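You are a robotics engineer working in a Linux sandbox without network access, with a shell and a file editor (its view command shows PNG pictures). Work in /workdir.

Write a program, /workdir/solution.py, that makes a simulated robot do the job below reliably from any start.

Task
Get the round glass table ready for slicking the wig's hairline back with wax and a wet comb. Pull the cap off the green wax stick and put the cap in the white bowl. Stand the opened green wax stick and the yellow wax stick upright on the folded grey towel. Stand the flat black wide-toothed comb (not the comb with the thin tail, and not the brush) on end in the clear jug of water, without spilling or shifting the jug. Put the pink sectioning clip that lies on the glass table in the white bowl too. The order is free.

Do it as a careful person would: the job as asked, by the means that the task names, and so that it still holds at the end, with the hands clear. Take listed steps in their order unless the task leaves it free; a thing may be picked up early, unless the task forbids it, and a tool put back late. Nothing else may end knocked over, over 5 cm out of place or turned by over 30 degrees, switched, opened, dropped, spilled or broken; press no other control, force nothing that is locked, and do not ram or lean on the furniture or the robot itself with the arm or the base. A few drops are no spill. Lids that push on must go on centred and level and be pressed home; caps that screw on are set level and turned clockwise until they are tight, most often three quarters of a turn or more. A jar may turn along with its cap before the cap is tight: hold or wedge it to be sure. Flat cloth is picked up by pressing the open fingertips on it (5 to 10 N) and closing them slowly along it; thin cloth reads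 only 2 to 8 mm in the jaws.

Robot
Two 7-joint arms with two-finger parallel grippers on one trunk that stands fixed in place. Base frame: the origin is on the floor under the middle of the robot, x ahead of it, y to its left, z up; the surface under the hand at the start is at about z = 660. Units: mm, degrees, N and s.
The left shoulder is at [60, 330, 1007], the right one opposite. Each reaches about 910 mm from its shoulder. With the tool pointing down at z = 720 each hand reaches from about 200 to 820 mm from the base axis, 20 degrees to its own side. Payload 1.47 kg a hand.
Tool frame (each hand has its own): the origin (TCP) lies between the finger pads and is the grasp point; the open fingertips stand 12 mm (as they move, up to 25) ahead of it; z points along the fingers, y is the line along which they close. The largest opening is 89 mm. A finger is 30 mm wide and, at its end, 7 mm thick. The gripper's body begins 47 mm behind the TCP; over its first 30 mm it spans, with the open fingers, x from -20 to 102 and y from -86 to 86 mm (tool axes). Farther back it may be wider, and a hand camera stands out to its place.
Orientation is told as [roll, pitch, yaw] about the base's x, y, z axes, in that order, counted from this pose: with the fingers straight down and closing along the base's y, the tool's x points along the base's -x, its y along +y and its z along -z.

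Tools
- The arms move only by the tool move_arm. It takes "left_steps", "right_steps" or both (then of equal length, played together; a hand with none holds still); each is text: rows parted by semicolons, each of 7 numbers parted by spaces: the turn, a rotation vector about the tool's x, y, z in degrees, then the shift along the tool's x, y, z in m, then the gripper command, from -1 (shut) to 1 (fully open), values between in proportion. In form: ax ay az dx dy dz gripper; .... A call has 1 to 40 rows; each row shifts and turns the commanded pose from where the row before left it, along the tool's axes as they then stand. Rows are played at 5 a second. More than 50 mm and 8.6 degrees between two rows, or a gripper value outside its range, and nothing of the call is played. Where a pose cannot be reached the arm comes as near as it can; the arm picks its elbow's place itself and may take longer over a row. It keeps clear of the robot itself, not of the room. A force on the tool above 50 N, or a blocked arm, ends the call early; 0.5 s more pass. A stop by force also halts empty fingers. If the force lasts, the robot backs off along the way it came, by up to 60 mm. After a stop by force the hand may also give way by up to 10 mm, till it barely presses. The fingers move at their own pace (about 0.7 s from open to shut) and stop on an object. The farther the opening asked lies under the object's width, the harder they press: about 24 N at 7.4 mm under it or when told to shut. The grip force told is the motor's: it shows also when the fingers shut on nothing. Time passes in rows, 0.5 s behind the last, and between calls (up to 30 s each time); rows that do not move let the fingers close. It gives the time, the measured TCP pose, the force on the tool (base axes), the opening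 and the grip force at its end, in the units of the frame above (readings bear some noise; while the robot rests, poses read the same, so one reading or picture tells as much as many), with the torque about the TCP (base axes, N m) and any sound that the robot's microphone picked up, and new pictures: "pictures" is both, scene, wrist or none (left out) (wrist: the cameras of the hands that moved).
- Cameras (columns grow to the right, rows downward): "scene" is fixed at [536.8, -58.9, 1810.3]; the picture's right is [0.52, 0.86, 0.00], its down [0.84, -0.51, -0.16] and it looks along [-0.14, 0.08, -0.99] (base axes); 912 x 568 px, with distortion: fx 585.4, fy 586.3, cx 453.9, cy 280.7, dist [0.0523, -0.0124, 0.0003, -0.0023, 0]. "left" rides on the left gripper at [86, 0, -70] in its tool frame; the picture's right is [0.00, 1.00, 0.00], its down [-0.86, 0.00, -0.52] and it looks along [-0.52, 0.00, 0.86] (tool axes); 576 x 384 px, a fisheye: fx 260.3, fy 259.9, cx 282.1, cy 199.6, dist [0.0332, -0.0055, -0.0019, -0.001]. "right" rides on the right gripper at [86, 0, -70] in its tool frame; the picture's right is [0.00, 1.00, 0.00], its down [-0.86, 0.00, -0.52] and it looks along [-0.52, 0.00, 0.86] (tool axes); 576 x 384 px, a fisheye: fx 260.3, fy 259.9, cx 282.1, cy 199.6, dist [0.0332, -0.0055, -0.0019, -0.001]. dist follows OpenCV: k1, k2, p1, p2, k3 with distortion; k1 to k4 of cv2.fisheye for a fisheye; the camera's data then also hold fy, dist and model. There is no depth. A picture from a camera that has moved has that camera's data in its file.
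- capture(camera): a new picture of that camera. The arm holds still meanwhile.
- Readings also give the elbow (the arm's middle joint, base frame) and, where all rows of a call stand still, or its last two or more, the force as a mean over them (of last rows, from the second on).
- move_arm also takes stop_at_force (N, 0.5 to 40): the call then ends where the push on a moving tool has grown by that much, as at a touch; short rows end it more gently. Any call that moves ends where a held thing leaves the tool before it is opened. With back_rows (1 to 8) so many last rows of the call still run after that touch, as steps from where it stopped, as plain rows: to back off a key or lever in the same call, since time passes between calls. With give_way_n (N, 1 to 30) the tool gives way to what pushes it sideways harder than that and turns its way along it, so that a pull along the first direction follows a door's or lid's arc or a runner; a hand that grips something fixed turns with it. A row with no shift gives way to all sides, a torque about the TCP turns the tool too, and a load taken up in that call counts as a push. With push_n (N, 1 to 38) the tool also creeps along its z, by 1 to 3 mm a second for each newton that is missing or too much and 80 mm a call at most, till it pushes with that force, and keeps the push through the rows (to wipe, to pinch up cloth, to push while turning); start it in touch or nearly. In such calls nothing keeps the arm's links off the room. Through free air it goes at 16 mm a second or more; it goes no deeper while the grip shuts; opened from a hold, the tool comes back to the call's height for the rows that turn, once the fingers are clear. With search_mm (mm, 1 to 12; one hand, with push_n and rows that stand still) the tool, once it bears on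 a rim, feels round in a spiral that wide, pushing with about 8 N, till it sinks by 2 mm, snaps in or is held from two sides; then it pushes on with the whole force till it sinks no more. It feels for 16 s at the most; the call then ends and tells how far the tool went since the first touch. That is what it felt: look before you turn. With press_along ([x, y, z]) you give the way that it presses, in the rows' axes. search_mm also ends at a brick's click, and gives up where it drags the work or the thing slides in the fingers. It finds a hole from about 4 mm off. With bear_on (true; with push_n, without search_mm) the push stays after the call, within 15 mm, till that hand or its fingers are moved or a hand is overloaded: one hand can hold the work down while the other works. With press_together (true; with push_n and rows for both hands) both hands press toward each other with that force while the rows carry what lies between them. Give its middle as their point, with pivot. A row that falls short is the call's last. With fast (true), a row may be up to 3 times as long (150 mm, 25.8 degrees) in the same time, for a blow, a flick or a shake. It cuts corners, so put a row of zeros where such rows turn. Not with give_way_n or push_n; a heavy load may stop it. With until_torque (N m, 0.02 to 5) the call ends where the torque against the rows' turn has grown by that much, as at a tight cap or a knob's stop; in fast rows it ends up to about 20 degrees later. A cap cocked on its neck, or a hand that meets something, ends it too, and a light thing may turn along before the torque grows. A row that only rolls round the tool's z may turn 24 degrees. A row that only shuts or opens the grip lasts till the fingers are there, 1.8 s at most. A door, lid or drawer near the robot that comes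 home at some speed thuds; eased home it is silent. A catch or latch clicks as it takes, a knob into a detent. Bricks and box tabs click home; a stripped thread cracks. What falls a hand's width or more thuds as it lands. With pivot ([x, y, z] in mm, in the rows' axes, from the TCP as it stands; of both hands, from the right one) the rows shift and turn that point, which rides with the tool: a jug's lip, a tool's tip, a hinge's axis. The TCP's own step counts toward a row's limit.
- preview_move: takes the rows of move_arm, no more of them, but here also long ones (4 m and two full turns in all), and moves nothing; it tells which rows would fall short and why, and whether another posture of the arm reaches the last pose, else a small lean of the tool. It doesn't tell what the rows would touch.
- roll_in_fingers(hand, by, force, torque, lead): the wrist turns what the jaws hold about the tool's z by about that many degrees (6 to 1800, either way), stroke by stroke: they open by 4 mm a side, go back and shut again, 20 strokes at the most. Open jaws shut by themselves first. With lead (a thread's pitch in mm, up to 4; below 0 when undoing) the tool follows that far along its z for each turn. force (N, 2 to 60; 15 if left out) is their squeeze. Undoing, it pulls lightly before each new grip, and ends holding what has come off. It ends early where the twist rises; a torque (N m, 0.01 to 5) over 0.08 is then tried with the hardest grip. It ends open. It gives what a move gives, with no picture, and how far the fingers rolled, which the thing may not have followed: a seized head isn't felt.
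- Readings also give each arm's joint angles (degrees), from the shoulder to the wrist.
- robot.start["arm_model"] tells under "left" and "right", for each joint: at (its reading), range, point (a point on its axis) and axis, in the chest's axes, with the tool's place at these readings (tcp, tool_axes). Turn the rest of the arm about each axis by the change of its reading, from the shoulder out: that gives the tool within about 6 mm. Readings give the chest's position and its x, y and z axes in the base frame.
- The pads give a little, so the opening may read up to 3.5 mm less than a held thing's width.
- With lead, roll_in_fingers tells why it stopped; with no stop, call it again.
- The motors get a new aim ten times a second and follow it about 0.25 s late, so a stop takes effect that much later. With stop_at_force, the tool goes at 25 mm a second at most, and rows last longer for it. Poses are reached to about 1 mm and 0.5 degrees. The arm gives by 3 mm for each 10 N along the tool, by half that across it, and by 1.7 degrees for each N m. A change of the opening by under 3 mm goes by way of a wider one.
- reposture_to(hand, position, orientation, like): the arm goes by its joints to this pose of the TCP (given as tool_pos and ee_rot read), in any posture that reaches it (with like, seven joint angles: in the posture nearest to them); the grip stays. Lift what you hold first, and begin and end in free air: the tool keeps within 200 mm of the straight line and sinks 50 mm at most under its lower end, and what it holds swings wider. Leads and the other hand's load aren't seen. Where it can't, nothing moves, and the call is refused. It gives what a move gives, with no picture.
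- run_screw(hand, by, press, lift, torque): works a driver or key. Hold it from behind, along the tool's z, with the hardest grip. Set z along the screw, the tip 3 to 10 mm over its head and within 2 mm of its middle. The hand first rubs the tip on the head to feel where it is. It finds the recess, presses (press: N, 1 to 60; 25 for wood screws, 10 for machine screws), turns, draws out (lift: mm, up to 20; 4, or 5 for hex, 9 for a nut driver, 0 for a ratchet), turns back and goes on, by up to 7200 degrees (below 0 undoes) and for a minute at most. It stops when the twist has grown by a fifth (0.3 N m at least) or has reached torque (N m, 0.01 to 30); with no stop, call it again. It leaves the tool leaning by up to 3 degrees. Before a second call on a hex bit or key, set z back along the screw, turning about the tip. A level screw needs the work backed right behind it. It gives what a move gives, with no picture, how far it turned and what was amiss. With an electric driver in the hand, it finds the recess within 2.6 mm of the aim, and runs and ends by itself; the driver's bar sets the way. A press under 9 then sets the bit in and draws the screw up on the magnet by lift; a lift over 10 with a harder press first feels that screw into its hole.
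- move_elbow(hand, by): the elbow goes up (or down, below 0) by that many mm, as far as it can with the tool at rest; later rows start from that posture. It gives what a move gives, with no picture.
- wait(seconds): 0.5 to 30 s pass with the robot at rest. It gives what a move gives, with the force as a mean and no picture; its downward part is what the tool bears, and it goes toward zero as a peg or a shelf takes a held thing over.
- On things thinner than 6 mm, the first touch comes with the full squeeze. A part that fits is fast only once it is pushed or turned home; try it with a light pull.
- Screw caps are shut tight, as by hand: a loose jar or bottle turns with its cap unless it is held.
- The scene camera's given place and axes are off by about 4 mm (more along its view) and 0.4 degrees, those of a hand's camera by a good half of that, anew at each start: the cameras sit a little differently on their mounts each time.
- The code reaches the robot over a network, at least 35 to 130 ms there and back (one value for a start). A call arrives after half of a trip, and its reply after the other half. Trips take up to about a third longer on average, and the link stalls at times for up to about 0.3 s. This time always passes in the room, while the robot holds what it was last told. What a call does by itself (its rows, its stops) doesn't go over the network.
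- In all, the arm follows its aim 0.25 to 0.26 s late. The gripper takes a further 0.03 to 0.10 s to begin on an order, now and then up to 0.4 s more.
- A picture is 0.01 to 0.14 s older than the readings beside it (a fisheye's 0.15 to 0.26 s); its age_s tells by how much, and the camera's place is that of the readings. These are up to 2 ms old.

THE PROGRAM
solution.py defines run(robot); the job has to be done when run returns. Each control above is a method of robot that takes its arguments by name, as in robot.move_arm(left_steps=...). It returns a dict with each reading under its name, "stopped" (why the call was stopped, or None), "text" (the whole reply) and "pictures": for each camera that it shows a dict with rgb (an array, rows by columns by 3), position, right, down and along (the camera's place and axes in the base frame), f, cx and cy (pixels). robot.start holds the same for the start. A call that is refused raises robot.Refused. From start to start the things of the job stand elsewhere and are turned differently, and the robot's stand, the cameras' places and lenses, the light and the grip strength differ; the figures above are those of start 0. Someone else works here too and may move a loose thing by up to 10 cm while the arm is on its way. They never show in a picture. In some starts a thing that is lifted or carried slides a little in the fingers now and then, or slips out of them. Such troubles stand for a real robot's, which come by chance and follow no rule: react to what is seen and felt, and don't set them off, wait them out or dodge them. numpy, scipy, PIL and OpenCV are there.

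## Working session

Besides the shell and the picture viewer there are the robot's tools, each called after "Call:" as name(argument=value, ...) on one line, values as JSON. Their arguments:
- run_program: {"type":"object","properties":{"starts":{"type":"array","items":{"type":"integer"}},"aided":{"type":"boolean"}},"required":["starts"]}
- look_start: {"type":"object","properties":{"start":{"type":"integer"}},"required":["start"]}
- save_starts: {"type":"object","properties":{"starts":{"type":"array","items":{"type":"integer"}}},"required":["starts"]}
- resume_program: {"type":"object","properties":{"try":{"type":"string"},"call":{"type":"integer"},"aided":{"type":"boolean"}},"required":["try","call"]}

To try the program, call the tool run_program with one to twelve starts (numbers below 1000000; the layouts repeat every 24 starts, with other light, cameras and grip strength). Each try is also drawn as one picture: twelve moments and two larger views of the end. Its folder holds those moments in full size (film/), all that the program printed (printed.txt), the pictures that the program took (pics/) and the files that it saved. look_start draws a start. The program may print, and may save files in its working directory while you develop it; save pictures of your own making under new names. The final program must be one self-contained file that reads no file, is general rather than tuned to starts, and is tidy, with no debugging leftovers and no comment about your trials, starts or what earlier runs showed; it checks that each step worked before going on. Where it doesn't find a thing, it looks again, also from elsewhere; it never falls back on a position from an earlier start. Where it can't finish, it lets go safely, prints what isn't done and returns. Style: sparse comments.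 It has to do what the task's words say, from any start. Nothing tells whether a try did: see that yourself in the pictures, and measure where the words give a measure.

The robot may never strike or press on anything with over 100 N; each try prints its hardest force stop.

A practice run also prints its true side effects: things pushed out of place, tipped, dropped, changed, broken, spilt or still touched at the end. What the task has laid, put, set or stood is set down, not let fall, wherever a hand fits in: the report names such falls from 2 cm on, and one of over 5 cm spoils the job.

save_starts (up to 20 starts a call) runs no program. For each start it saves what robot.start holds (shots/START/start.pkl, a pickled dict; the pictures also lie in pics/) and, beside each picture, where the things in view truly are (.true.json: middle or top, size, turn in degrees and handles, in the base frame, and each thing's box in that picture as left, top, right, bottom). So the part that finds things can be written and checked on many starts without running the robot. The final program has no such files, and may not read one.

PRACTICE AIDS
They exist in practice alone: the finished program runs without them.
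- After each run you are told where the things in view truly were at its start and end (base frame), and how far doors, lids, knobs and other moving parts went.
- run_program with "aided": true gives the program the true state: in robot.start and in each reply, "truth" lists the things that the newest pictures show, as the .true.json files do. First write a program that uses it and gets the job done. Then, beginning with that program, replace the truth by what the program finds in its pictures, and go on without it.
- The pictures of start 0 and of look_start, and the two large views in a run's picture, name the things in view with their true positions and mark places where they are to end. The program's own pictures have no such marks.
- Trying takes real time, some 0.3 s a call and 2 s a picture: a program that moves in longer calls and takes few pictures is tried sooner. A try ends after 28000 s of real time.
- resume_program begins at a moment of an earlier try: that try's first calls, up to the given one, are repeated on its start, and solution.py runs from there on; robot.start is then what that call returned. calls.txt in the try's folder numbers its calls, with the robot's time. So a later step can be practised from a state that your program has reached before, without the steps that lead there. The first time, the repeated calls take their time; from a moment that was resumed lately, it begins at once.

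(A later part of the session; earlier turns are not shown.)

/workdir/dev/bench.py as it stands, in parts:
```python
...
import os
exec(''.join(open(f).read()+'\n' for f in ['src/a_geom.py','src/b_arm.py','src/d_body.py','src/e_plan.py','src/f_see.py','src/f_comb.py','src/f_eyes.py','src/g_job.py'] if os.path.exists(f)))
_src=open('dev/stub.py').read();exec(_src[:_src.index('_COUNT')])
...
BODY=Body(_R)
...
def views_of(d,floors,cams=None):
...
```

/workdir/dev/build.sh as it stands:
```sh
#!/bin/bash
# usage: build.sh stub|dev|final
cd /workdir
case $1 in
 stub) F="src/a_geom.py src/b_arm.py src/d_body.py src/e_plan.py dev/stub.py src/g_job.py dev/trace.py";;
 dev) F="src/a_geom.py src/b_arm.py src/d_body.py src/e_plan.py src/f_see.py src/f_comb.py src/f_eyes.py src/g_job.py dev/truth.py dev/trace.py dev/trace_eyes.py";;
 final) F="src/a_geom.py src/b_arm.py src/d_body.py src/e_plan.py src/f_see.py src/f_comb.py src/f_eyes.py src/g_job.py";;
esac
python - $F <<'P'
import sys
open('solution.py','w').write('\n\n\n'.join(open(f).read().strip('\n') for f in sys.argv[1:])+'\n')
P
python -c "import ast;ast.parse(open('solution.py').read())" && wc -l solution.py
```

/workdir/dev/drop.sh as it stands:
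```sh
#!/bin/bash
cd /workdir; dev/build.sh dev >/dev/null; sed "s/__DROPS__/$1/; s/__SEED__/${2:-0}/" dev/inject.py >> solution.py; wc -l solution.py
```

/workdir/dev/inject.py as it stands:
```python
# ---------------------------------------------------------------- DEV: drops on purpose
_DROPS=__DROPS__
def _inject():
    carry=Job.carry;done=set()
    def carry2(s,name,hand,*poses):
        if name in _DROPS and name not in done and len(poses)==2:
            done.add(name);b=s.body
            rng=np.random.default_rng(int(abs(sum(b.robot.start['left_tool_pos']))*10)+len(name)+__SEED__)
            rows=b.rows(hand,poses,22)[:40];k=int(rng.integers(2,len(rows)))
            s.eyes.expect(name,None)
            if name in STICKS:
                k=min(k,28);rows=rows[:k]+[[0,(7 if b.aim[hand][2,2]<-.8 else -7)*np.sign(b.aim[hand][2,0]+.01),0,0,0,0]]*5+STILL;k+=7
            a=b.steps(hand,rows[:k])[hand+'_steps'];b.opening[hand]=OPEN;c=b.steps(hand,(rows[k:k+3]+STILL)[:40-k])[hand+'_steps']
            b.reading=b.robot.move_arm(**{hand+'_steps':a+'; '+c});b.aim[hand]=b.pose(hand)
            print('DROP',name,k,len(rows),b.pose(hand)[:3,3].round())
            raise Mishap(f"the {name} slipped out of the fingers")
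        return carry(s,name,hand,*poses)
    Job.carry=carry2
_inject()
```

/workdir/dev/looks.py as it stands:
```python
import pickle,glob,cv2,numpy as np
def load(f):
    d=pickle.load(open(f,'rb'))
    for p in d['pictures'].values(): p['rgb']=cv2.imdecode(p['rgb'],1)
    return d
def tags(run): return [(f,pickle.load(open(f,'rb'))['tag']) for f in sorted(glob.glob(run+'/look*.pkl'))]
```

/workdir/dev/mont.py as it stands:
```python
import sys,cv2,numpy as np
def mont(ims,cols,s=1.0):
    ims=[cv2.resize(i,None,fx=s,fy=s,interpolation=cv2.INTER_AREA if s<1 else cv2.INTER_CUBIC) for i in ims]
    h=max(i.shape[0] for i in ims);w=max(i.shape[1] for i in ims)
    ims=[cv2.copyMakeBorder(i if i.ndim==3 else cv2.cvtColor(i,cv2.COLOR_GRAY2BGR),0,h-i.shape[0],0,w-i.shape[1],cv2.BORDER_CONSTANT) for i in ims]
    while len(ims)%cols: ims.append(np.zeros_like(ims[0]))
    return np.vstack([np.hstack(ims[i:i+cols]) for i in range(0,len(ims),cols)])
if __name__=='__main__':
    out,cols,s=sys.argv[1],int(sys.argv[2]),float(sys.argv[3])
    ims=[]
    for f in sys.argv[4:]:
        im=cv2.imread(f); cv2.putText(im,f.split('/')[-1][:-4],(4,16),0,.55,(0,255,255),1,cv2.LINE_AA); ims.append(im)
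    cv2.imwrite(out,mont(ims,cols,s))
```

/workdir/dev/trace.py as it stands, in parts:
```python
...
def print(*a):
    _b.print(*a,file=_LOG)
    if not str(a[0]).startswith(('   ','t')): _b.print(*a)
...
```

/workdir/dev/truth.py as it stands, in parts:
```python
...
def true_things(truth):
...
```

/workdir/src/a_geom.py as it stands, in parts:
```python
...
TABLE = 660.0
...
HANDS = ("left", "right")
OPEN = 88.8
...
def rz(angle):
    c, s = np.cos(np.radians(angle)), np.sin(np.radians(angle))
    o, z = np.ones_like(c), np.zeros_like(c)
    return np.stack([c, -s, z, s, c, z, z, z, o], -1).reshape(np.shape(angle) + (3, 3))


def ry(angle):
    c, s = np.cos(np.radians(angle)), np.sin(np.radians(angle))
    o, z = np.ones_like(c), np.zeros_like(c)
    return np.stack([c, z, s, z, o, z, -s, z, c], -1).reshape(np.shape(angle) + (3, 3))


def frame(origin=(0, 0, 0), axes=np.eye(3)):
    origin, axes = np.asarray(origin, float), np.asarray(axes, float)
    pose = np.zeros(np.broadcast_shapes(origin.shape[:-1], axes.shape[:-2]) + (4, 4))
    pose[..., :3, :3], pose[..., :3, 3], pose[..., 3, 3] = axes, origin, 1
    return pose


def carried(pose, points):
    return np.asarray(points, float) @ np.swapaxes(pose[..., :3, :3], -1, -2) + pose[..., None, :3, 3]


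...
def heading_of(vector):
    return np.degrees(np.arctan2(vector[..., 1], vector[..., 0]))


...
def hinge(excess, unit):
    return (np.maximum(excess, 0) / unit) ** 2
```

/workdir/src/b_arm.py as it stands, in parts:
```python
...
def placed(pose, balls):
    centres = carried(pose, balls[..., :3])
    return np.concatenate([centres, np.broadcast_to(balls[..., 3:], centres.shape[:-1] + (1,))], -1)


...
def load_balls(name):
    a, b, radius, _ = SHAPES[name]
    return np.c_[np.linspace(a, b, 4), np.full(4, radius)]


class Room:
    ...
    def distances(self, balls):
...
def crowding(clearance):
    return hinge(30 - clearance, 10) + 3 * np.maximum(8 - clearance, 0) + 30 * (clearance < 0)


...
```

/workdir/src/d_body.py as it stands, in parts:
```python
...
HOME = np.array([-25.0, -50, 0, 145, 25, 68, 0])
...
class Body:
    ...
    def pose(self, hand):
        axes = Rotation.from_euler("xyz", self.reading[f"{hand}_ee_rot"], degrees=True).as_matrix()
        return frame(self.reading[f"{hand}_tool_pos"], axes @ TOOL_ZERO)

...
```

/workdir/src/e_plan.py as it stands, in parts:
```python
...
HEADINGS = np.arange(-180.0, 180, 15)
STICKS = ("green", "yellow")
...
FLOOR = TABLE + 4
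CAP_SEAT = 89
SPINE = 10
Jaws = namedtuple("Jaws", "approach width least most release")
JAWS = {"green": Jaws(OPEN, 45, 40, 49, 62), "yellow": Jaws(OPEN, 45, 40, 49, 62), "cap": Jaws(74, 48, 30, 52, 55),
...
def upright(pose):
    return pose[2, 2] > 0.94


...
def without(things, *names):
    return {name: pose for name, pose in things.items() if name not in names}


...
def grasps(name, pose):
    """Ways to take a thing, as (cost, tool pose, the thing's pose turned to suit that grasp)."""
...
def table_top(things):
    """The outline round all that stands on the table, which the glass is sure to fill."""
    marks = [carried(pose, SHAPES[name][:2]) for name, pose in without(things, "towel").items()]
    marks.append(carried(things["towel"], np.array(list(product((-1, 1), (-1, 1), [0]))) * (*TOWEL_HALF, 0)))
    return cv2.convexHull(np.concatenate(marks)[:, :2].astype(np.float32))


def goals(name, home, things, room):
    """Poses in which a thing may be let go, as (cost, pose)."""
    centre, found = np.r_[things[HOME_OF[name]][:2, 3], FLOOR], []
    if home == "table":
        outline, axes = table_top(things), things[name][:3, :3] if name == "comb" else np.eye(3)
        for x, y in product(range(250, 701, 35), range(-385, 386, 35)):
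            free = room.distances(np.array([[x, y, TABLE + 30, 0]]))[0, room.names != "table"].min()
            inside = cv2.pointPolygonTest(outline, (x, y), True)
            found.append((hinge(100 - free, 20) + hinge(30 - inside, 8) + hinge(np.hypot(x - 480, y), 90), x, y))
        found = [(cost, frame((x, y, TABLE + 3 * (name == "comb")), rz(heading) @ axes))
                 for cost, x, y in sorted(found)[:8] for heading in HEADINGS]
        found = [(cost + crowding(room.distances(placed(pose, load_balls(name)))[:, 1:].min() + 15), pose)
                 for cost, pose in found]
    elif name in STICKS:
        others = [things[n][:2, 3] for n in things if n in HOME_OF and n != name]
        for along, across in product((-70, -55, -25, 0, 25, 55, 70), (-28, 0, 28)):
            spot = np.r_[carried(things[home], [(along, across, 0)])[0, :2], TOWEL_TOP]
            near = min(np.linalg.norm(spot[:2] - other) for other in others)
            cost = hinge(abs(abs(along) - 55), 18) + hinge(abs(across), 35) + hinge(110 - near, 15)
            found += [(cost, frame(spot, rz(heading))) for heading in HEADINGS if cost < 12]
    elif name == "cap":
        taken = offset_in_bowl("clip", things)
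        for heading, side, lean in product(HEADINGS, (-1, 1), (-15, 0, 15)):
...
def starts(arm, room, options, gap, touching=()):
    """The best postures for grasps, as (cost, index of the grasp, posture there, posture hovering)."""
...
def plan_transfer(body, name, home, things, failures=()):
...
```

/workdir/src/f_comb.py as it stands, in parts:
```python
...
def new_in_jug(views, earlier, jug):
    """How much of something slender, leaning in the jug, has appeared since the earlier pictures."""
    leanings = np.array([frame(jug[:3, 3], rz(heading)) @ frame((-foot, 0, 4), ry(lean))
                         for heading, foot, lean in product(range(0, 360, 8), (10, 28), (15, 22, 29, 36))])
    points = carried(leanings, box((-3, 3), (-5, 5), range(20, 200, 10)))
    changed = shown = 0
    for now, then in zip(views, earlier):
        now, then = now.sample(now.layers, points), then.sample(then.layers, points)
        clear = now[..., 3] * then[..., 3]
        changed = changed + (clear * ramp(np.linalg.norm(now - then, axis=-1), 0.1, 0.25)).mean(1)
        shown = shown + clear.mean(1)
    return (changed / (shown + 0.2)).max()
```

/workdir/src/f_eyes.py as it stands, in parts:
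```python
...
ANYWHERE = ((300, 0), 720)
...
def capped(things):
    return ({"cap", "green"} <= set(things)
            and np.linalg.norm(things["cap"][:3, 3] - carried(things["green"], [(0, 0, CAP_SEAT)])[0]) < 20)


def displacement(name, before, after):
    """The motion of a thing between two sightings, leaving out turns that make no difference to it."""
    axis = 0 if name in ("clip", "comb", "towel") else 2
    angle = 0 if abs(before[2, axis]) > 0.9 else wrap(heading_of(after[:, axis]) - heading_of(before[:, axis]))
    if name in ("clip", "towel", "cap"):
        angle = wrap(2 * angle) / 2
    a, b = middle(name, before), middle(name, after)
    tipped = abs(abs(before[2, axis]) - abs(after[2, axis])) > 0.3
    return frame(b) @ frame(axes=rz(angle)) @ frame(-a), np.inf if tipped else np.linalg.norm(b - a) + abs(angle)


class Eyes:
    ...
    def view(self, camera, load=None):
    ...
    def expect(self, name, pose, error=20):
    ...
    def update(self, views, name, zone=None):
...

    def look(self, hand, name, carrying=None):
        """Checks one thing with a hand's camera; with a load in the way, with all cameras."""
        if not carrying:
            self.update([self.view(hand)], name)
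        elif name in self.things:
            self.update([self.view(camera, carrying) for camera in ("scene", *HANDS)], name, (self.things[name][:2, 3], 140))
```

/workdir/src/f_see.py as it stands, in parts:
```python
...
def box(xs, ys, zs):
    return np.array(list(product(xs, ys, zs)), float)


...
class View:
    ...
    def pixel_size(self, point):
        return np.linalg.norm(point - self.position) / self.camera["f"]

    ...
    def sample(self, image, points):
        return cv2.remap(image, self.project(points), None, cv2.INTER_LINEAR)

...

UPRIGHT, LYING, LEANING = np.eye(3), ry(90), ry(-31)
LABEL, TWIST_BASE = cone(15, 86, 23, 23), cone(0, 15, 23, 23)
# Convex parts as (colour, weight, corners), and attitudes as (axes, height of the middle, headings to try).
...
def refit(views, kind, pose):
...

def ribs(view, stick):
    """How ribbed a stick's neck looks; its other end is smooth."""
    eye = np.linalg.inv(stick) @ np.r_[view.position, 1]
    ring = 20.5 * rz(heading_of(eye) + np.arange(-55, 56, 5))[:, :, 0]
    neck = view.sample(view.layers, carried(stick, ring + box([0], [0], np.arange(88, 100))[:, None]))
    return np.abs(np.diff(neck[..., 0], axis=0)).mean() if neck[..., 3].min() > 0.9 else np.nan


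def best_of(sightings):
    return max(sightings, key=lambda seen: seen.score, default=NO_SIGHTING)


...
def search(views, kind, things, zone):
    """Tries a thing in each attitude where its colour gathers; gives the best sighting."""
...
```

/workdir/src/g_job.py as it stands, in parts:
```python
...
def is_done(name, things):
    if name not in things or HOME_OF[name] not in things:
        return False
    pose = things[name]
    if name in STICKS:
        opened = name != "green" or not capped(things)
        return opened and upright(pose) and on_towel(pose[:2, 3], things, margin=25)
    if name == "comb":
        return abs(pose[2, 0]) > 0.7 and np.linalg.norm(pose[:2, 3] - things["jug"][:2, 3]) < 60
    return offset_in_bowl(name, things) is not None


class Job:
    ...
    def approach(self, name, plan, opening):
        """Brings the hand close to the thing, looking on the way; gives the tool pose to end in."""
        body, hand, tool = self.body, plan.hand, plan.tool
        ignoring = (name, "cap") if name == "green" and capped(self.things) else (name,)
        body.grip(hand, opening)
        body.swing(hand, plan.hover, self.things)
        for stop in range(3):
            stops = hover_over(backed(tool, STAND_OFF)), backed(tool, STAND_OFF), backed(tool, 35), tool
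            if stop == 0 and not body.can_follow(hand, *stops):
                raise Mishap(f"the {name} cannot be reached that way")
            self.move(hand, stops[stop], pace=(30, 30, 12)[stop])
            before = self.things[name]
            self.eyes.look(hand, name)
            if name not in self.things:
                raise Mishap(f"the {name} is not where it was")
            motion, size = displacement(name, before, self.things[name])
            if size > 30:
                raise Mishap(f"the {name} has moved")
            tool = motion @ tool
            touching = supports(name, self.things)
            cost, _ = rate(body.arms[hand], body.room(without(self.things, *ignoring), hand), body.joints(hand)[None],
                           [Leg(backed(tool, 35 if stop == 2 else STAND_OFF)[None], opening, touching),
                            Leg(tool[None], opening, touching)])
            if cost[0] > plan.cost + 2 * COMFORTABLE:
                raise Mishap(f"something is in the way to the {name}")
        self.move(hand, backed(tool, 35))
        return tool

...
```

Call:
run_program(starts=[59,60,61,62], aided=true)

```text
start 59: the program ran to its end; ended at 411 s after 230 calls; force stops 0; side effects: wax stick yellow tipped; wax stick yellow was dropped, not set down; yellow hair wax stick was let fall 11 cm into its place; picture: runs/014_start59/film.png
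truly, at the start (base frame, mm): green hair wax stick middle [510.0, -100.0, 718.0], turned 90.0 degrees; tint bowl middle [385.0, -125.0, 689.0], turned -90.0 degrees; folded hand towel middle [430.0, 130.0, 687.0], turned 90.0 degrees; yellow hair wax stick middle [727.0, -177.0, 718.0], turned 68.0 degrees; wide-tooth comb middle [236.0, 298.0, 663.0], turned 52.0 degrees; water jug middle [629.0, 196.0, 717.0], turned 52.0 degrees; sectioning clip middle [518.0, -201.0, 665.0], turned -154.0 degrees; wax stick cap middle [510.0, -100.0, 766.0], turned 90.0 degrees; foam mousse pump middle [351.0, 450.0, 821.0], slid to -0.0 (shut 0.0, open 13.0); foam mousse bottle middle [350.0, 450.0, 733.0], turned 90.0 degrees; green wax stick twist base middle [510.0, -100.0, 666.0], turned to -0.0 degrees (shut 0.0, open 540.0); pink clip jaw middle [518.0, -200.0, 672.0], turned to -0.0 degrees (shut 0.0, open 28.0)
truly, at the end (base frame, mm): green hair wax stick middle [427.0, 83.0, 774.0], turned -123.0 degrees; tint bowl middle [384.0, -123.0, 689.0], turned -89.0 degrees; folded hand towel middle [430.0, 130.0, 687.0], turned 90.0 degrees; yellow hair wax stick middle [539.0, 51.0, 714.0], turned 123.0 degrees; wide-tooth comb middle [620.0, 161.0, 754.0], turned 87.0 degrees; water jug middle [629.0, 196.0, 717.0], turned 52.0 degrees; sectioning clip middle [377.0, -139.0, 695.0], turned 12.0 degrees; foam mousse pump middle [351.0, 450.0, 821.0], slid to -0.0 (shut 0.0, open 13.0); foam mousse bottle middle [350.0, 450.0, 733.0], turned 90.0 degrees
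truly, parts that move: foam mousse pump slides from 0 (shut) to 13 (open) mm: -0 at the start, -0 to -0 on the way, -0 at the end; green wax stick twist base turns from 0 (shut) to 540 (open) degrees: -0 at the start, -0 to -0 on the way, 0 at the end; pink clip jaw turns from 0 (shut) to 28 (open) degrees: -0 at the start, -0 to -0 on the way, -0 at the end; yellow stick wax slides from 0 (shut) to 8 (open) mm: 8 at the start, 8 to 8 on the way, 8 at the end; yellow wax stick twist base turns from 0 (shut) to 540 (open) degrees: 540 at the start, 540 to 540 on the way, 540 at the end
DROP green 14 14 [501. -62. 841.]
Looking again: the green slipped out of the fingers.
DROP yellow 26 26 [545.  56. 840.]
Looking again: the yellow slipped out of the fingers.
Looking again: the comb slipped out of the fingers.
Not done: the yellow stick does not stand on the towel.

start 60: the program ran to its end; ended at 364 s after 215 calls; force stops 0; side effects: wax stick green was dropped, not set down; wax stick yellow was dropped, not set down; picture: runs/014_start60/film.png
truly, at the start (base frame, mm): green hair wax stick middle [467.0, -113.0, 718.0], turned 45.0 degrees; tint bowl middle [366.0, -38.0, 689.0], turned -48.0 degrees; folded hand towel middle [688.0, 242.0, 687.0], turned 134.0 degrees; yellow hair wax stick middle [565.0, -322.0, 718.0], turned 23.0 degrees; wide-tooth comb middle [477.0, 352.0, 663.0], turned -106.0 degrees; water jug middle [876.0, -5.0, 717.0], turned 70.0 degrees; sectioning clip middle [490.0, -246.0, 665.0], turned -137.0 degrees; yellow stick wax middle [565.0, -322.0, 760.0], slid to 8.0 (shut 0.0, open 8.0); wax stick cap middle [467.0, -113.0, 766.0], turned 45.0 degrees; pink clip jaw middle [491.0, -245.0, 672.0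], turned to -0.0 degrees (shut 0.0, open 28.0); yellow wax stick twist base middle [565.0, -322.0, 666.0], turned to 540.0 degrees (shut 0.0, open 540.0); tail comb middle [714.0, -311.0, 662.0], turned 70.0 degrees; green wax stick twist base middle [467.0, -113.0, 666.0], turned to -0.0 degrees (shut 0.0, open 540.0)
truly, at the end (base frame, mm): green hair wax stick middle [726.0, 211.0, 774.0], turned -33.0 degrees; tint bowl middle [366.0, -38.0, 689.0], turned -48.0 degrees; folded hand towel middle [688.0, 242.0, 687.0], turned 134.0 degrees; yellow hair wax stick middle [653.0, 289.0, 774.0], turned 110.0 degrees; wide-tooth comb middle [845.0, -18.0, 756.0], turned 6.0 degrees; water jug middle [876.0, -5.0, 717.0], turned 70.0 degrees; sectioning clip middle [356.0, -51.0, 695.0], turned -7.0 degrees; yellow stick wax middle [653.0, 289.0, 815.0], slid to 8.0 (shut 0.0, open 8.0)
truly, parts that move: yellow stick wax slides from 0 (shut) to 8 (open) mm: 8 at the start, 8 to 8 on the way, 8 at the end; pink clip jaw turns from 0 (shut) to 28 (open) degrees: -0 at the start, -0 to -0 on the way, -0 at the end; yellow wax stick twist base turns from 0 (shut) to 540 (open) degrees: 540 at the start, 539.3 to 540 on the way, 539.3 at the end; green wax stick twist base turns from 0 (shut) to 540 (open) degrees: -0 at the start, -0 to 0.1 on the way, 0 at the end; foam mousse pump slides from 0 (shut) to 13 (open) mm: -0 at the start, -0 to -0 on the way, -0 at the end
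DROP green 21 21 [541.  61. 840.]
Looking again: the green slipped out of the fingers.
DROP yellow 15 15 [ 572. -254.  839.]
Looking again: the yellow slipped out of the fingers.
Done.

start 61: the program ran to its end; ended at 342 s after 186 calls; force stops 0; side effects: wax stick green tipped; wax stick green was dropped, not set down; picture: runs/014_start61/film.png
truly, at the start (base frame, mm): green hair wax stick middle [510.0, -100.0, 718.0], turned 90.0 degrees; tint bowl middle [362.0, -79.0, 689.0], turned -18.0 degrees; folded hand towel middle [430.0, 198.0, 687.0], turned -153.0 degrees; yellow hair wax stick middle [727.0, -177.0, 718.0], turned 68.0 degrees; wide-tooth comb middle [225.0, 61.0, 663.0], turned 98.0 degrees; water jug middle [768.0, 184.0, 717.0], turned -135.0 degrees; sectioning clip middle [656.0, 13.0, 665.0], turned 170.0 degrees; wax stick cap middle [510.0, -100.0, 766.0], turned 90.0 degrees; foam mousse pump middle [351.0, 450.0, 821.0], slid to -0.0 (shut 0.0, open 13.0); green wax stick twist base middle [510.0, -100.0, 666.0], turned to -0.0 degrees (shut 0.0, open 540.0); yellow stick wax middle [727.0, -177.0, 760.0], slid to 8.0 (shut 0.0, open 8.0); foam mousse bottle middle [350.0, 450.0, 733.0], turned 90.0 degrees
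truly, at the end (base frame, mm): green hair wax stick middle [739.0, 9.0, 683.0], turned -30.0 degrees; tint bowl middle [363.0, -80.0, 689.0], turned -18.0 degrees; folded hand towel middle [430.0, 198.0, 687.0], turned -153.0 degrees; yellow hair wax stick middle [481.0, 225.0, 774.0], turned 159.0 degrees; wide-tooth comb middle [757.0, 172.0, 756.0], turned 46.0 degrees; water jug middle [768.0, 184.0, 717.0], turned -135.0 degrees; sectioning clip middle [368.0, -102.0, 696.0], turned -23.0 degrees; foam mousse pump middle [351.0, 450.0, 821.0], slid to -0.0 (shut 0.0, open 13.0); yellow stick wax middle [481.0, 225.0, 815.0], slid to 8.0 (shut 0.0, open 8.0); foam mousse bottle middle [350.0, 450.0, 733.0], turned 90.0 degrees; yellow wax stick twist base middle [481.0, 225.0, 721.0], turned to 537.9 degrees (shut 0.0, open 540.0)
truly, parts that move: foam mousse pump slides from 0 (shut) to 13 (open) mm: -0 at the start, -0 to -0 on the way, -0 at the end; green wax stick twist base turns from 0 (shut) to 540 (open) degrees: -0 at the start, -0 to 1.3 on the way, 1.3 at the end; yellow stick wax slides from 0 (shut) to 8 (open) mm: 8 at the start, 8 to 8 on the way, 8 at the end; yellow wax stick twist base turns from 0 (shut) to 540 (open) degrees: 540 at the start, 537.9 to 540 on the way, 537.9 at the end; pink clip jaw turns from 0 (shut) to 28 (open) degrees: -0 at the start, -0 to -0 on the way, -0 at the end
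DROP green 22 22 [492. 119. 842.]
Looking again: the green slipped out of the fingers.
DROP yellow 31 31 [516. 166. 841.]
Looking again: the yellow slipped out of the fingers.
Not done: the opened green stick does not stand on the towel.

start 62: the program ran to its end; ended at 412 s after 224 calls; force stops 0; side effects: wax stick yellow tipped; wax stick yellow was dropped, not set down; picture: runs/014_start62/film.png
truly, at the start (base frame, mm): green hair wax stick middle [560.0, -50.0, 718.0], turned 90.0 degrees; tint bowl middle [401.0, -73.0, 689.0], turned 91.0 degrees; folded hand towel middle [472.0, 223.0, 687.0], turned -109.0 degrees; yellow hair wax stick middle [777.0, -127.0, 718.0], turned 68.0 degrees; wide-tooth comb middle [247.0, 129.0, 663.0], turned 67.0 degrees; water jug middle [715.0, 136.0, 717.0], turned -172.0 degrees; sectioning clip middle [720.0, -4.0, 665.0], turned -155.0 degrees; wax stick cap middle [560.0, -50.0, 766.0], turned 90.0 degrees; green wax stick twist base middle [560.0, -50.0, 666.0], turned to -0.0 degrees (shut 0.0, open 540.0); yellow stick wax middle [777.0, -127.0, 760.0], slid to 8.0 (shut 0.0, open 8.0); foam mousse pump middle [401.0, 500.0, 821.0], slid to -0.0 (shut 0.0, open 13.0); pink clip jaw middle [721.0, -4.0, 672.0], turned to -0.0 degrees (shut 0.0, open 28.0)
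truly, at the end (base frame, mm): green hair wax stick middle [495.0, 290.0, 774.0], turned 112.0 degrees; tint bowl middle [403.0, -74.0, 689.0], turned 92.0 degrees; folded hand towel middle [472.0, 223.0, 687.0], turned -109.0 degrees; yellow hair wax stick middle [679.0, 45.0, 683.0], turned 147.0 degrees; wide-tooth comb middle [719.0, 164.0, 756.0], turned -78.0 degrees; water jug middle [715.0, 136.0, 717.0], turned -172.0 degrees; sectioning clip middle [390.0, -91.0, 696.0], turned -3.0 degrees; foam mousse pump middle [401.0, 500.0, 821.0], slid to -0.0 (shut 0.0, open 13.0); foam mousse bottle middle [400.0, 500.0, 733.0], turned 90.0 degrees
truly, parts that move: green wax stick twist base turns from 0 (shut) to 540 (open) degrees: -0 at the start, -0 to 0.6 on the way, 0.6 at the end; yellow stick wax slides from 0 (shut) to 8 (open) mm: 8 at the start, 8 to 8 on the way, 8 at the end; foam mousse pump slides from 0 (shut) to 13 (open) mm: -0 at the start, -0 to -0 on the way, -0 at the end; pink clip jaw turns from 0 (shut) to 28 (open) degrees: -0 at the start, -0 to -0 on the way, -0 at the end; yellow wax stick twist base turns from 0 (shut) to 540 (open) degrees: 540 at the start, 538.6 to 540 on the way, 538.6 at the end
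DROP green 14 14 [553. -12. 841.]
Looking again: the green slipped out of the fingers.
DROP yellow 20 20 [654. -15. 839.]
Looking again: the yellow slipped out of the fingers.
Looking again: the comb cannot be reached that way.
Looking again: the fingertips did not touch where they should.
Looking again: the comb cannot be reached that way.
Not done: the yellow stick does not stand on the towel.
```

```bash
cd /workdir && for s in 59:yellow 61:green 62:yellow; do n=${s#*:}; echo == $s; sed -n "/^DROP $n/,\$p" runs/014_start${s%:*}/log.txt | grep -E "$n:|STEP|Looking|tour|cannot|stopped|touch" | cut -c1-170 | head -24; done; python - <<'P'
import cv2,glob,sys;sys.path.insert(0,'dev')
from mont import mont
ims=[cv2.imread(sorted(glob.glob('runs/014_start%d/film/*'%s))[-1]) for s in (59,61,62)]
print(ims[0].shape)
cv2.imwrite('out/m.png',mont([cv2.resize(i[60:500,200:700],None,fx=.9,fy=.9) for i in ims],3,1))
P
```

```text
== 59:yellow
Looking again: the yellow slipped out of the fingers.
      yellow: ANY yellow q0.52 s0.79 v0.1 e8.9 -> at [596.  73. 683.]
t220 STEP clip right cost 0.1 bowl
   t241 r [ 540. -189.  684.] gap 42.1 touch 
   t259 r [ 373. -143.  737.] gap 14.0 touch 
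      yellow: yellow q0.51 s0.83 v0.1 e8.9 -> at [596.  72. 683.]
t275 STEP comb right cost 10.7 slide
   t297 r [252. 316. 688.] gap 66.3 touch 
      yellow: yellow q0.52 s0.81 v0.1 e8.8 -> at [597.  70. 683.]
t313 STEP comb right cost 1.1 jug
   t334 r [251. 268. 685.] gap 50.1 touch 
   t339 r [251. 266. 829.] gap 0.0 stopped in row 8 (right hand): the held thing left the tool; the commanded pose is now the measured one 
Looking again: the comb slipped out of the fingers.
      yellow: yellow q0.53 s0.81 v0.2 e8.7 -> at [594.  79. 683.]
t348 STEP comb right cost 9.1 jug
   t376 r [238. 252. 685.] gap 50.0 touch 
   t398 r [614. 134. 822.] gap 23.8 touch 
      yellow: yellow q0.54 s0.76 v0.2 e8.9 -> kept
== 61:green
Looking again: the green slipped out of the fingers.
      green: ANY green q0.85 s0.88 v1.8 e6.3 -> at [715. -46. 683.]
t138 STEP yellow right cost 0.0 towel
Looking again: the yellow slipped out of the fingers.
      green: green q0.84 s0.88 v1.8 e6.3 -> kept
t183 STEP yellow left cost 0.7 towel
   t220 l [486. 228. 782.] gap 45.3 touch 
      green: green q0.84 s0.88 v1.8 e6.3 -> at [715. -46. 683.]
t232 STEP clip right cost 4.9 bowl
   t254 r [692. -86. 688.] gap 41.8 touch 
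   t272 r [ 374. -113.  743.] gap 11.9 touch 
      green: green q0.86 s0.90 v1.8 e6.2 -> at [709. -42. 683.]
t283 STEP comb left cost 0.9 jug
   t307 l [245.   1. 683.] gap 50.0 touch 
   t330 l [725. 154. 824.] gap 24.7 touch 
      green: green q0.87 s0.89 v1.9 e6.2 -> at [710. -42. 683.]
== 62:yellow
Looking again: the yellow slipped out of the fingers.
      yellow: ANY yellow q0.78 s0.74 v1.2 e7.5 -> at [649.  -3. 683.]
t211 STEP comb left cost 7.3 jug
   cannot follow left [ 66. -29.  -8. 150.  -5.  59. -53.]
Looking again: the comb cannot be reached that way.
      yellow: yellow q0.78 s0.75 v1.2 e7.4 -> at [649.  -3. 683.]
t238 STEP comb left cost 7.4 jug
Looking again: the fingertips did not touch where they should.
      yellow: yellow q0.78 s0.75 v1.2 e7.2 -> at [649.  -3. 683.]
t275 STEP comb left cost 16.7 jug
   cannot follow left [ 35. -33.  17. 153.  22.  56. -77.]
Looking again: the comb cannot be reached that way.
      yellow: yellow q0.79 s0.75 v1.2 e7.3 -> kept
t296 STEP comb left cost 17.4 jug
   t322 l [232.  70. 685.] gap 50.1 touch 
   t344 l [722. 200. 822.] gap 24.0 touch 
      yellow: yellow q0.79 s0.73 v1.2 e7.5 -> kept
t356 STEP clip right cost 34.5 bowl
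   t379 r [740.   2. 688.] gap 41.7 touch 
   t400 r [388. -92. 727.] gap 14.8 touch 
      yellow: yellow q0.75 s0.79 v1.1 e7.4 -> kept
(400, 640, 3)
```

View /workdir/out/m.png

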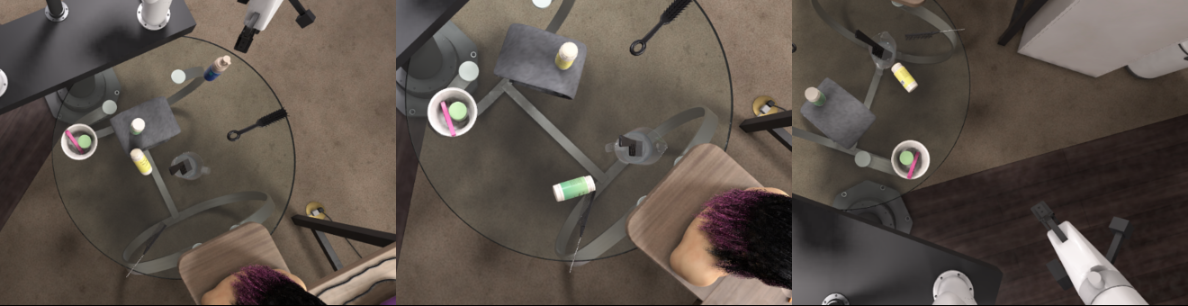

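```bash
cd /workdir && cat > dev/b_plan.py <<'P'
exec(open('dev/bench.py').read())
def state(run,l=None):
    run='runs/'+run;K={};fl={}
    for f,t in tags(run):
        d=pickle.load(open(f,'rb'));K.update(true_things(d['truth'].values()))
        if l and l in f: break
    d=load(f);views_of(load(run+'/look00.pkl'),fl);vs=views_of(d,fl);BODY.reading=d
    return K,vs
if __name__=='__main__':
  for run,n in [('014_start61','green'),('014_start62','yellow')]:
    K,vs=state(run);K[n]=search(vs,n,K,ANYWHERE).pose
    for flip in (0,1):
        if flip: K[n]=K[n]@frame((0,0,101),ry(180))
        print(run,K[n][:3,3].round(),'top heading %.0f'%heading_of(K[n][:,2]))
        for hand,arm in BODY.arms.items():
            room=BODY.room(without(K,n),hand,HOME);o=grasps(n,K[n]);cost,index,q,hover=starts(arm,room,o,OPEN)
            print(' ',hand,{int(i):int(cost[index==i].min()) for i in set(index)})
        print('  plan',plan_transfer(BODY,n,'towel',K).cost,plan_transfer(BODY,n,'table',K).cost)
P
python dev/b_plan.py; grep -B8 -A3 'did not touch' runs/014_start62/log.txt | cut -c1-150
```

```text
014_start61 [709. -42. 683.] top heading 59
  left {}
  right {4: 1, 5: 0, 6: 1, 7: 31, 8: 0, 9: 0}
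  plan 133.31474500210751 466.15140614909603
014_start61 [760.  45. 683.] top heading -121
  left {}
  right {0: 31, 1: 0, 2: 0, 11: 0, 12: 0, 13: 1}
  plan 0.871287106780742 1.2137554169194527
014_start62 [650.  -2. 683.] top heading 58
  left {8: 5, 6: 18, 7: 31}
  right {8: 5, 6: 18, 7: 31}
  plan 559.8967481810909 674.2808040597922
014_start62 [703.  84. 683.] top heading -122
  left {0: 31, 1: 0, 2: 3, 13: 2}
  right {0: 31, 1: 0, 2: 3, 13: 2}
  plan 1.9464137754585025 3.7520748162274775
   look20 left comb - t258 cpu77 shift [ 1. -3.  0.]
      comb: comb q0.45 s0.86 v1.0 e4.7 -> kept ERR 3
   look21 left comb - t260 cpu77 shift [ 1. -3.  0.]
      comb: comb q0.75 s0.74 v1.2 e4.8 -> at [248. 126. 663.] ERR 3
   look22 left comb - t262 cpu78 shift [ 1. -3.  0.]
      comb: comb q0.79 s0.68 v1.2 e5.2 -> kept ERR 3
   t266 l [232.  64. 695.] gap 49.9  ["hed as far as the arm can: row 7 (row 7: the arm would meet the robot's body; short by 4.0 mm and 0.0 degrees)"
   t267 l [232.  64. 694.] gap 49.9  ["hed as far as the arm can: row 2 (row 2: the arm would meet the robot's body; short by 3.0 mm and 0.0 degrees)"
Looking again: the fingertips did not touch where they should.
   look23 survey t275 cpu78 shift [ 1. -3.  0.]
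      towel: towel q0.86 s0.88 v1.8 e6.6 -> kept ERR 2
      bowl: bowl q0.73 s0.78 v1.0 e6.7 -> kept ERR 2
```

```bash
cd /workdir && cat > dev/b_lying.py <<'P'
exec(open('dev/bench.py').read())
ims=[];D=[]
for run in sorted(glob.glob('runs/01[3-9]_*')):
    fl={}
    for f,t in tags(run):
        if fl and not ('green -' in t or 'yellow -' in t): continue
        d=load(f);vs=views_of(d,fl);K=true_things(d['truth'].values())
        for n in STICKS:
            if n in K and n in t and not upright(K[n]):
                v=vs[0];pose=refit(vs,n,K[n]).pose;flip=refit(vs,n,pose@frame((0,0,101),ry(180))).pose;o=[]
                for stick in (pose,flip):
                    eye=np.linalg.inv(stick)@np.r_[v.position,1]
                    ring=20.5*rz(heading_of(eye)+np.arange(-80,81,5))[:,:,0]
                    o.append(v.sample(v.layers,carried(stick,ring+box([0],[0],np.arange(50,112))[:,None])))
                    pts=carried(stick,20.5*rz(heading_of(eye)+np.arange(-80,81,2))[:,:,0]+box([0],[0],np.arange(112,76,-.4))[:,None])
                    ims.append(v.sample(v.camera['rgb'][...,::-1].copy(),pts))
                D.append((run[5:],n,v.pixel_size(pose[:3,3]),o))
pickle.dump(D,open('out/lying.pkl','wb'))
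cv2.imwrite('out/m.png',mont(ims,12,1.2))
for r,n,px,o in D:
    line='%s %-6s %.2f'%(r,n,px)
    for fn in (lambda a:np.abs(np.diff(a[38:50,5:-5,0],axis=0)).mean(),lambda a:np.median(np.abs(np.diff(a[38:50,5:-5,0],axis=0)).mean(1)),lambda a:np.median(np.abs(a[39:51,3:-3,0]-a[37:49,3:-3,0])),lambda a:a[18:32,5:-5,0].mean()-a[38:48,5:-5,0].mean()):
        line+=' | %.3f %.3f'%(fn(o[0]),fn(o[1]))
    print(line,'clear %.2f %.2f'%(o[0][38:50,5:-5,3].mean(),o[1][38:50,5:-5,3].mean()))
P
python dev/b_lying.py
```

```text
013_start55 green  1.37 | 0.020 0.014 | 0.013 0.008 | 0.025 0.010 | -0.233 -0.368 clear 1.00 1.00
013_start55 green  0.71 | 0.025 0.028 | 0.024 0.007 | 0.038 0.013 | -0.258 -0.508 clear 1.00 1.00
013_start55 green  0.56 | 0.038 0.027 | 0.033 0.003 | 0.048 0.008 | -0.139 -0.511 clear 1.00 1.00
013_start58 yellow 1.36 | 0.021 0.006 | 0.017 0.005 | 0.029 0.007 | -0.082 -0.140 clear 1.00 1.00
013_start58 yellow 0.70 | 0.052 0.018 | 0.054 0.005 | 0.076 0.011 | -0.031 -0.147 clear 1.00 1.00
013_start58 yellow 0.56 | 0.034 0.024 | 0.034 0.004 | 0.043 0.009 | 0.060 -0.144 clear 1.00 1.00
014_start59 green  1.33 | 0.022 0.018 | 0.014 0.019 | 0.028 0.024 | -0.198 -0.274 clear 1.00 1.00
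014_start59 green  0.85 | 0.031 0.040 | 0.024 0.027 | 0.040 0.046 | -0.141 -0.144 clear 1.00 1.00
014_start59 green  0.74 | 0.034 0.039 | 0.027 0.038 | 0.042 0.052 | -0.127 0.053 clear 1.00 1.00
014_start60 green  1.33 | 0.013 0.007 | 0.014 0.008 | 0.012 0.006 | -0.230 -0.348 clear 1.00 1.00
014_start60 green  0.86 | 0.012 0.034 | 0.010 0.025 | 0.012 0.047 | -0.141 -0.339 clear 1.00 1.00
014_start60 green  0.74 | 0.012 0.040 | 0.011 0.029 | 0.015 0.040 | -0.163 -0.220 clear 1.00 1.00
014_start60 yellow 1.29 | 0.036 0.025 | 0.025 0.023 | 0.043 0.025 | -0.029 -0.113 clear 1.00 1.00
014_start60 yellow 0.89 | 0.038 0.020 | 0.037 0.012 | 0.041 0.022 | 0.094 -0.114 clear 1.00 1.00
014_start60 yellow 0.82 | 0.023 0.026 | 0.022 0.030 | 0.029 0.027 | 0.051 0.005 clear 1.00 1.00
014_start61 yellow 1.37 | 0.020 0.009 | 0.021 0.008 | 0.032 0.010 | -0.089 -0.125 clear 1.00 1.00
014_start61 yellow 0.71 | 0.044 0.022 | 0.029 0.005 | 0.062 0.010 | -0.322 -0.109 clear 1.00 1.00
014_start61 yellow 0.56 | 0.071 0.031 | 0.052 0.004 | 0.086 0.008 | -0.234 -0.120 clear 1.00 1.00
014_start62 green  1.34 | 0.023 0.012 | 0.015 0.012 | 0.036 0.017 | -0.228 -0.474 clear 1.00 1.00
014_start62 green  0.82 | 0.049 0.016 | 0.044 0.014 | 0.072 0.021 | -0.141 -0.480 clear 1.00 1.00
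014_start62 green  0.71 | 0.041 0.029 | 0.029 0.025 | 0.063 0.037 | -0.040 -0.497 clear 1.00 1.00
```

View /workdir/out/m.png

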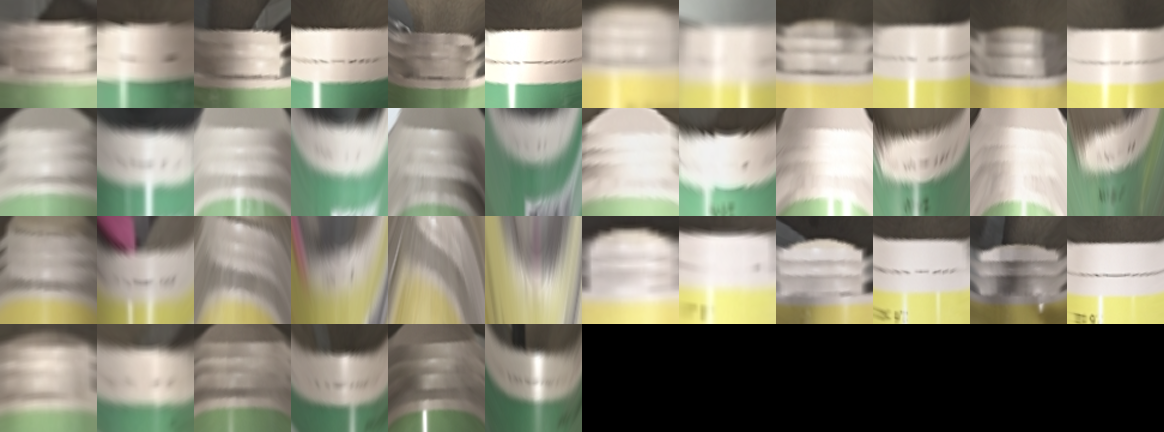

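```bash
cd /workdir && python - <<'P'
s=open('src/f_see.py').read()
a=s.index('def ribs(');b=s.index('def best_of(')
s=s[:a]+'''def ribs(view, stick):
    """How ribbed a stick's neck looks, unless it is seen end-on; the stick's other end is smooth."""
    eye = (view.position - carried(stick, [(0, 0, 50)])[0]) @ stick[:3, :3]
    ring = 20.5 * rz(heading_of(eye) + np.arange(-65, 66, 5))[:, :, 0]
    neck = view.sample(view.layers, carried(stick, ring + box([0], [0], np.arange(87, 101))[:, None]))
    if neck[..., 3].mean() < 0.9 or abs(eye[2]) > 0.75 * np.hypot(*eye[:2]):
        return np.nan
    return np.median(np.abs(neck[2:, :, 0] - neck[:-2, :, 0]))


'''+s[b:]
open('src/f_see.py','w').write(s)
s=open('dev/b_lying.py').read()
s=s.replace("D.append((run[5:],n,v.pixel_size(pose[:3,3]),o))","eye=(v.position-carried(pose,[(0,0,50)])[0])@pose[:3,:3];print(run[5:],n,'%.2f %.3f %.3f'%(eye[2]/np.hypot(*eye[:2]),ribs(v,pose),ribs(v,pose@frame((0,0,101),ry(180)))))")
open('dev/b_lying.py','w').write(s)
P
python dev/b_lying.py
```

```text
013_start55 green 0.03 0.025 0.011
013_start55 green 0.05 0.038 0.013
013_start55 green -0.07 0.048 0.008
013_start58 yellow 0.03 0.029 0.020
013_start58 yellow 0.05 0.076 0.014
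013_start58 yellow -0.06 0.043 0.012
014_start59 green 0.45 0.028 0.019
014_start59 green 1.07 nan nan
014_start59 green 1.42 nan nan
014_start60 green 0.46 0.012 0.006
014_start60 green 1.08 nan nan
014_start60 green 1.43 nan nan
014_start60 yellow 0.59 0.043 0.027
014_start60 yellow 1.87 nan nan
014_start60 yellow 2.83 nan nan
014_start61 yellow 0.03 0.032 0.005
014_start61 yellow 0.05 0.062 0.008
014_start61 yellow -0.06 0.086 0.008
014_start62 green 0.30 0.036 0.016
014_start62 green 0.64 0.072 0.021
014_start62 green 0.87 nan nan
```

```bash
cd /workdir && python - <<'P'
s=open('src/e_plan.py').read()
s=s.replace('''CAP_SEAT = 89
''','''CAP_SEAT = 89
UPRIGHT, LYING, LEANING = np.eye(3), ry(90), ry(-31)
''')
a=s.index('    if home == "table":\n        outline');b=s.index('    elif name in STICKS:\n        others')
s=s[:a]+'''    if home == "table":
        found = table_goals(name, things, room)
'''+s[b:]
s=s.replace('''def goals(name, home, things, room):''','''def table_goals(name, things, room):
    """Free spots to put a thing by. A fallen stick stands up most easily with its top toward the robot."""
    outline, spots = table_top(things), []
    for x, y in product(range(250, 701, 35), range(-385, 386, 35)):
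        free = room.distances(np.array([[x, y, TABLE + 30, 0]]))[0, room.names != "table"].min()
        inside = cv2.pointPolygonTest(outline, (x, y), True)
        spots.append((hinge(100 - free, 20) + hinge(30 - inside, 8) + hinge(np.hypot(x - 480, y), 90), x, y))
    rest = frame((0, 0, 3), things[name][:3, :3]) if name == "comb" else frame()
    rests = [(0, frame(axes=rz(heading)) @ rest) for heading in HEADINGS]
    if name in STICKS and not upright(things[name]):
        rests += [(12 + hinge(abs(heading), 30), frame(axes=rz(heading + 180)) @ frame((-52, 0, 23), LYING))
                  for heading in range(-60, 61, 15)]
    found = [(cost + extra, frame((x, y, TABLE)) @ rest) for cost, x, y in sorted(spots)[:8] for extra, rest in rests]
    return [(cost + crowding(room.distances(placed(pose, load_balls(name)))[:, 1:].min() + 15), pose)
            for cost, pose in found]


def goals(name, home, things, room):''')
open('src/e_plan.py','w').write(s)
s=open('src/f_see.py').read()
s=s.replace("UPRIGHT, LYING, LEANING = np.eye(3), ry(90), ry(-31)\n","")
open('src/f_see.py','w').write(s)
s=open('src/f_eyes.py').read()
a=s.index('    def look(self, hand, name, carrying=None):')
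s=s[:a]+'''    def look(self, hand, name, carrying=None):
        """Checks one thing with a hand's camera; with a load in the way, with all cameras."""
        things = self.things
        if carrying:
            if name in things:
                views = [self.view(camera, carrying) for camera in ("scene", *HANDS)]
                self.update(views, name, (things[name][:2, 3], 140))
            return
        view = self.view(hand)
        self.update([view], name)
        if name in STICKS and name in things and not upright(things[name]) and is_open(name, things):
            other_way = things[name] @ frame((0, 0, 101), np.diag([1, -1, -1]))
            if ribs(view, other_way) > 1.3 * ribs(view, things[name]):
                self.expect(name, other_way)
'''
s=s.replace('''def displacement(name''','''def is_open(stick, things):
    return stick != "green" or not capped(things)


def displacement(name''')
open('src/f_eyes.py','w').write(s)
s=open('src/g_job.py').read()
s=s.replace('''        opened = name != "green" or not capped(things)
        return opened and upright''','''        return is_open(name, things) and upright''')
s=s.replace('''        ignoring = (name, "cap") if name == "green" and capped(self.things) else (name,)''','''        ignoring = (name,) if is_open(name, self.things) else (name, "cap")''')
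open('src/g_job.py','w').write(s)
s=open('src/f_comb.py').read()
s=s.replace('''    leanings = np.array([frame(jug[:3, 3], rz(heading)) @ frame((-foot, 0, 4), ry(lean))
                         for heading, foot, lean in product(range(0, 360, 8), (10, 28), (15, 22, 29, 36))])''','''    leanings = np.array([frame(jug[:3, 3], rz(heading)) @ frame((foot, 0, 4), ry(np.degrees(np.arctan2(rim - foot, 111))))
                         for heading, foot, rim in product(range(0, 360, 8), (-28, -10, 8, 24), (20, 32, 44))])''')
open('src/f_comb.py','w').write(s)
P
python dev/b_plan.py | grep -E 'plan|start'; cat > dev/b_jug.py <<'P'
exec(open('dev/bench.py').read())
for run in sorted(glob.glob('runs/01[1-9]_*')+glob.glob('runs/0[2-9]?_*'))[int(sys.argv[1]):]:
    S=[f for f,t in tags(run) if t=='survey'];fl={};views_of(load(S[0]),fl)
    ds=[load(f) for f in S[-3:]];a,b,c=[views_of(d,fl) for d in ds];K=true_things(load(S[0])['truth'].values())
    if 'jug' in K: print(run[5:],'before %.2f after %.2f'%(new_in_jug(b,a,K['jug']),new_in_jug(c,b,K['jug'])),end=' | ')
P
python dev/b_jug.py 0
```

```text
014_start61 [709. -42. 683.] top heading 59
  plan 133.31474500210751 12.949853609573006
014_start61 [760.  45. 683.] top heading -121
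  plan 0.871287106780742 1.2137554169194527
014_start62 [650.  -2. 683.] top heading 58
  plan 559.8967481810909 86.89840307046985
014_start62 [703.  84. 683.] top heading -122
  plan 1.9464137754585025 3.7520748162274775
011_start48 before 0.04 after 0.69 | 011_start49 before 0.03 after 0.02 | 012_start49 before 0.02 after 0.75 | 012_start50 before 0.02 after 0.79 | 012_start51 before 0.10 after 0.86 | 012_start52 before 0.02 after 0.64 | 012_start53 before 0.03 after 0.85 | 012_start54 before 0.02 after 0.81 | 013_start55 before 0.02 after 0.79 | 013_start56 before 0.06 after 0.70 | 013_start57 before 0.03 after 0.83 | 013_start58 before 0.03 after 0.80 | 014_start59 before 0.02 after 0.85 | 014_start60 before 0.01 after 0.75 | 014_start61 before 0.03 after 0.79 | 014_start62 before 0.67 after 0.09 | 
```

```bash
cd /workdir && dev/drop.sh "('cap','clip','comb')" 2
```

```text
1676 solution.py
```

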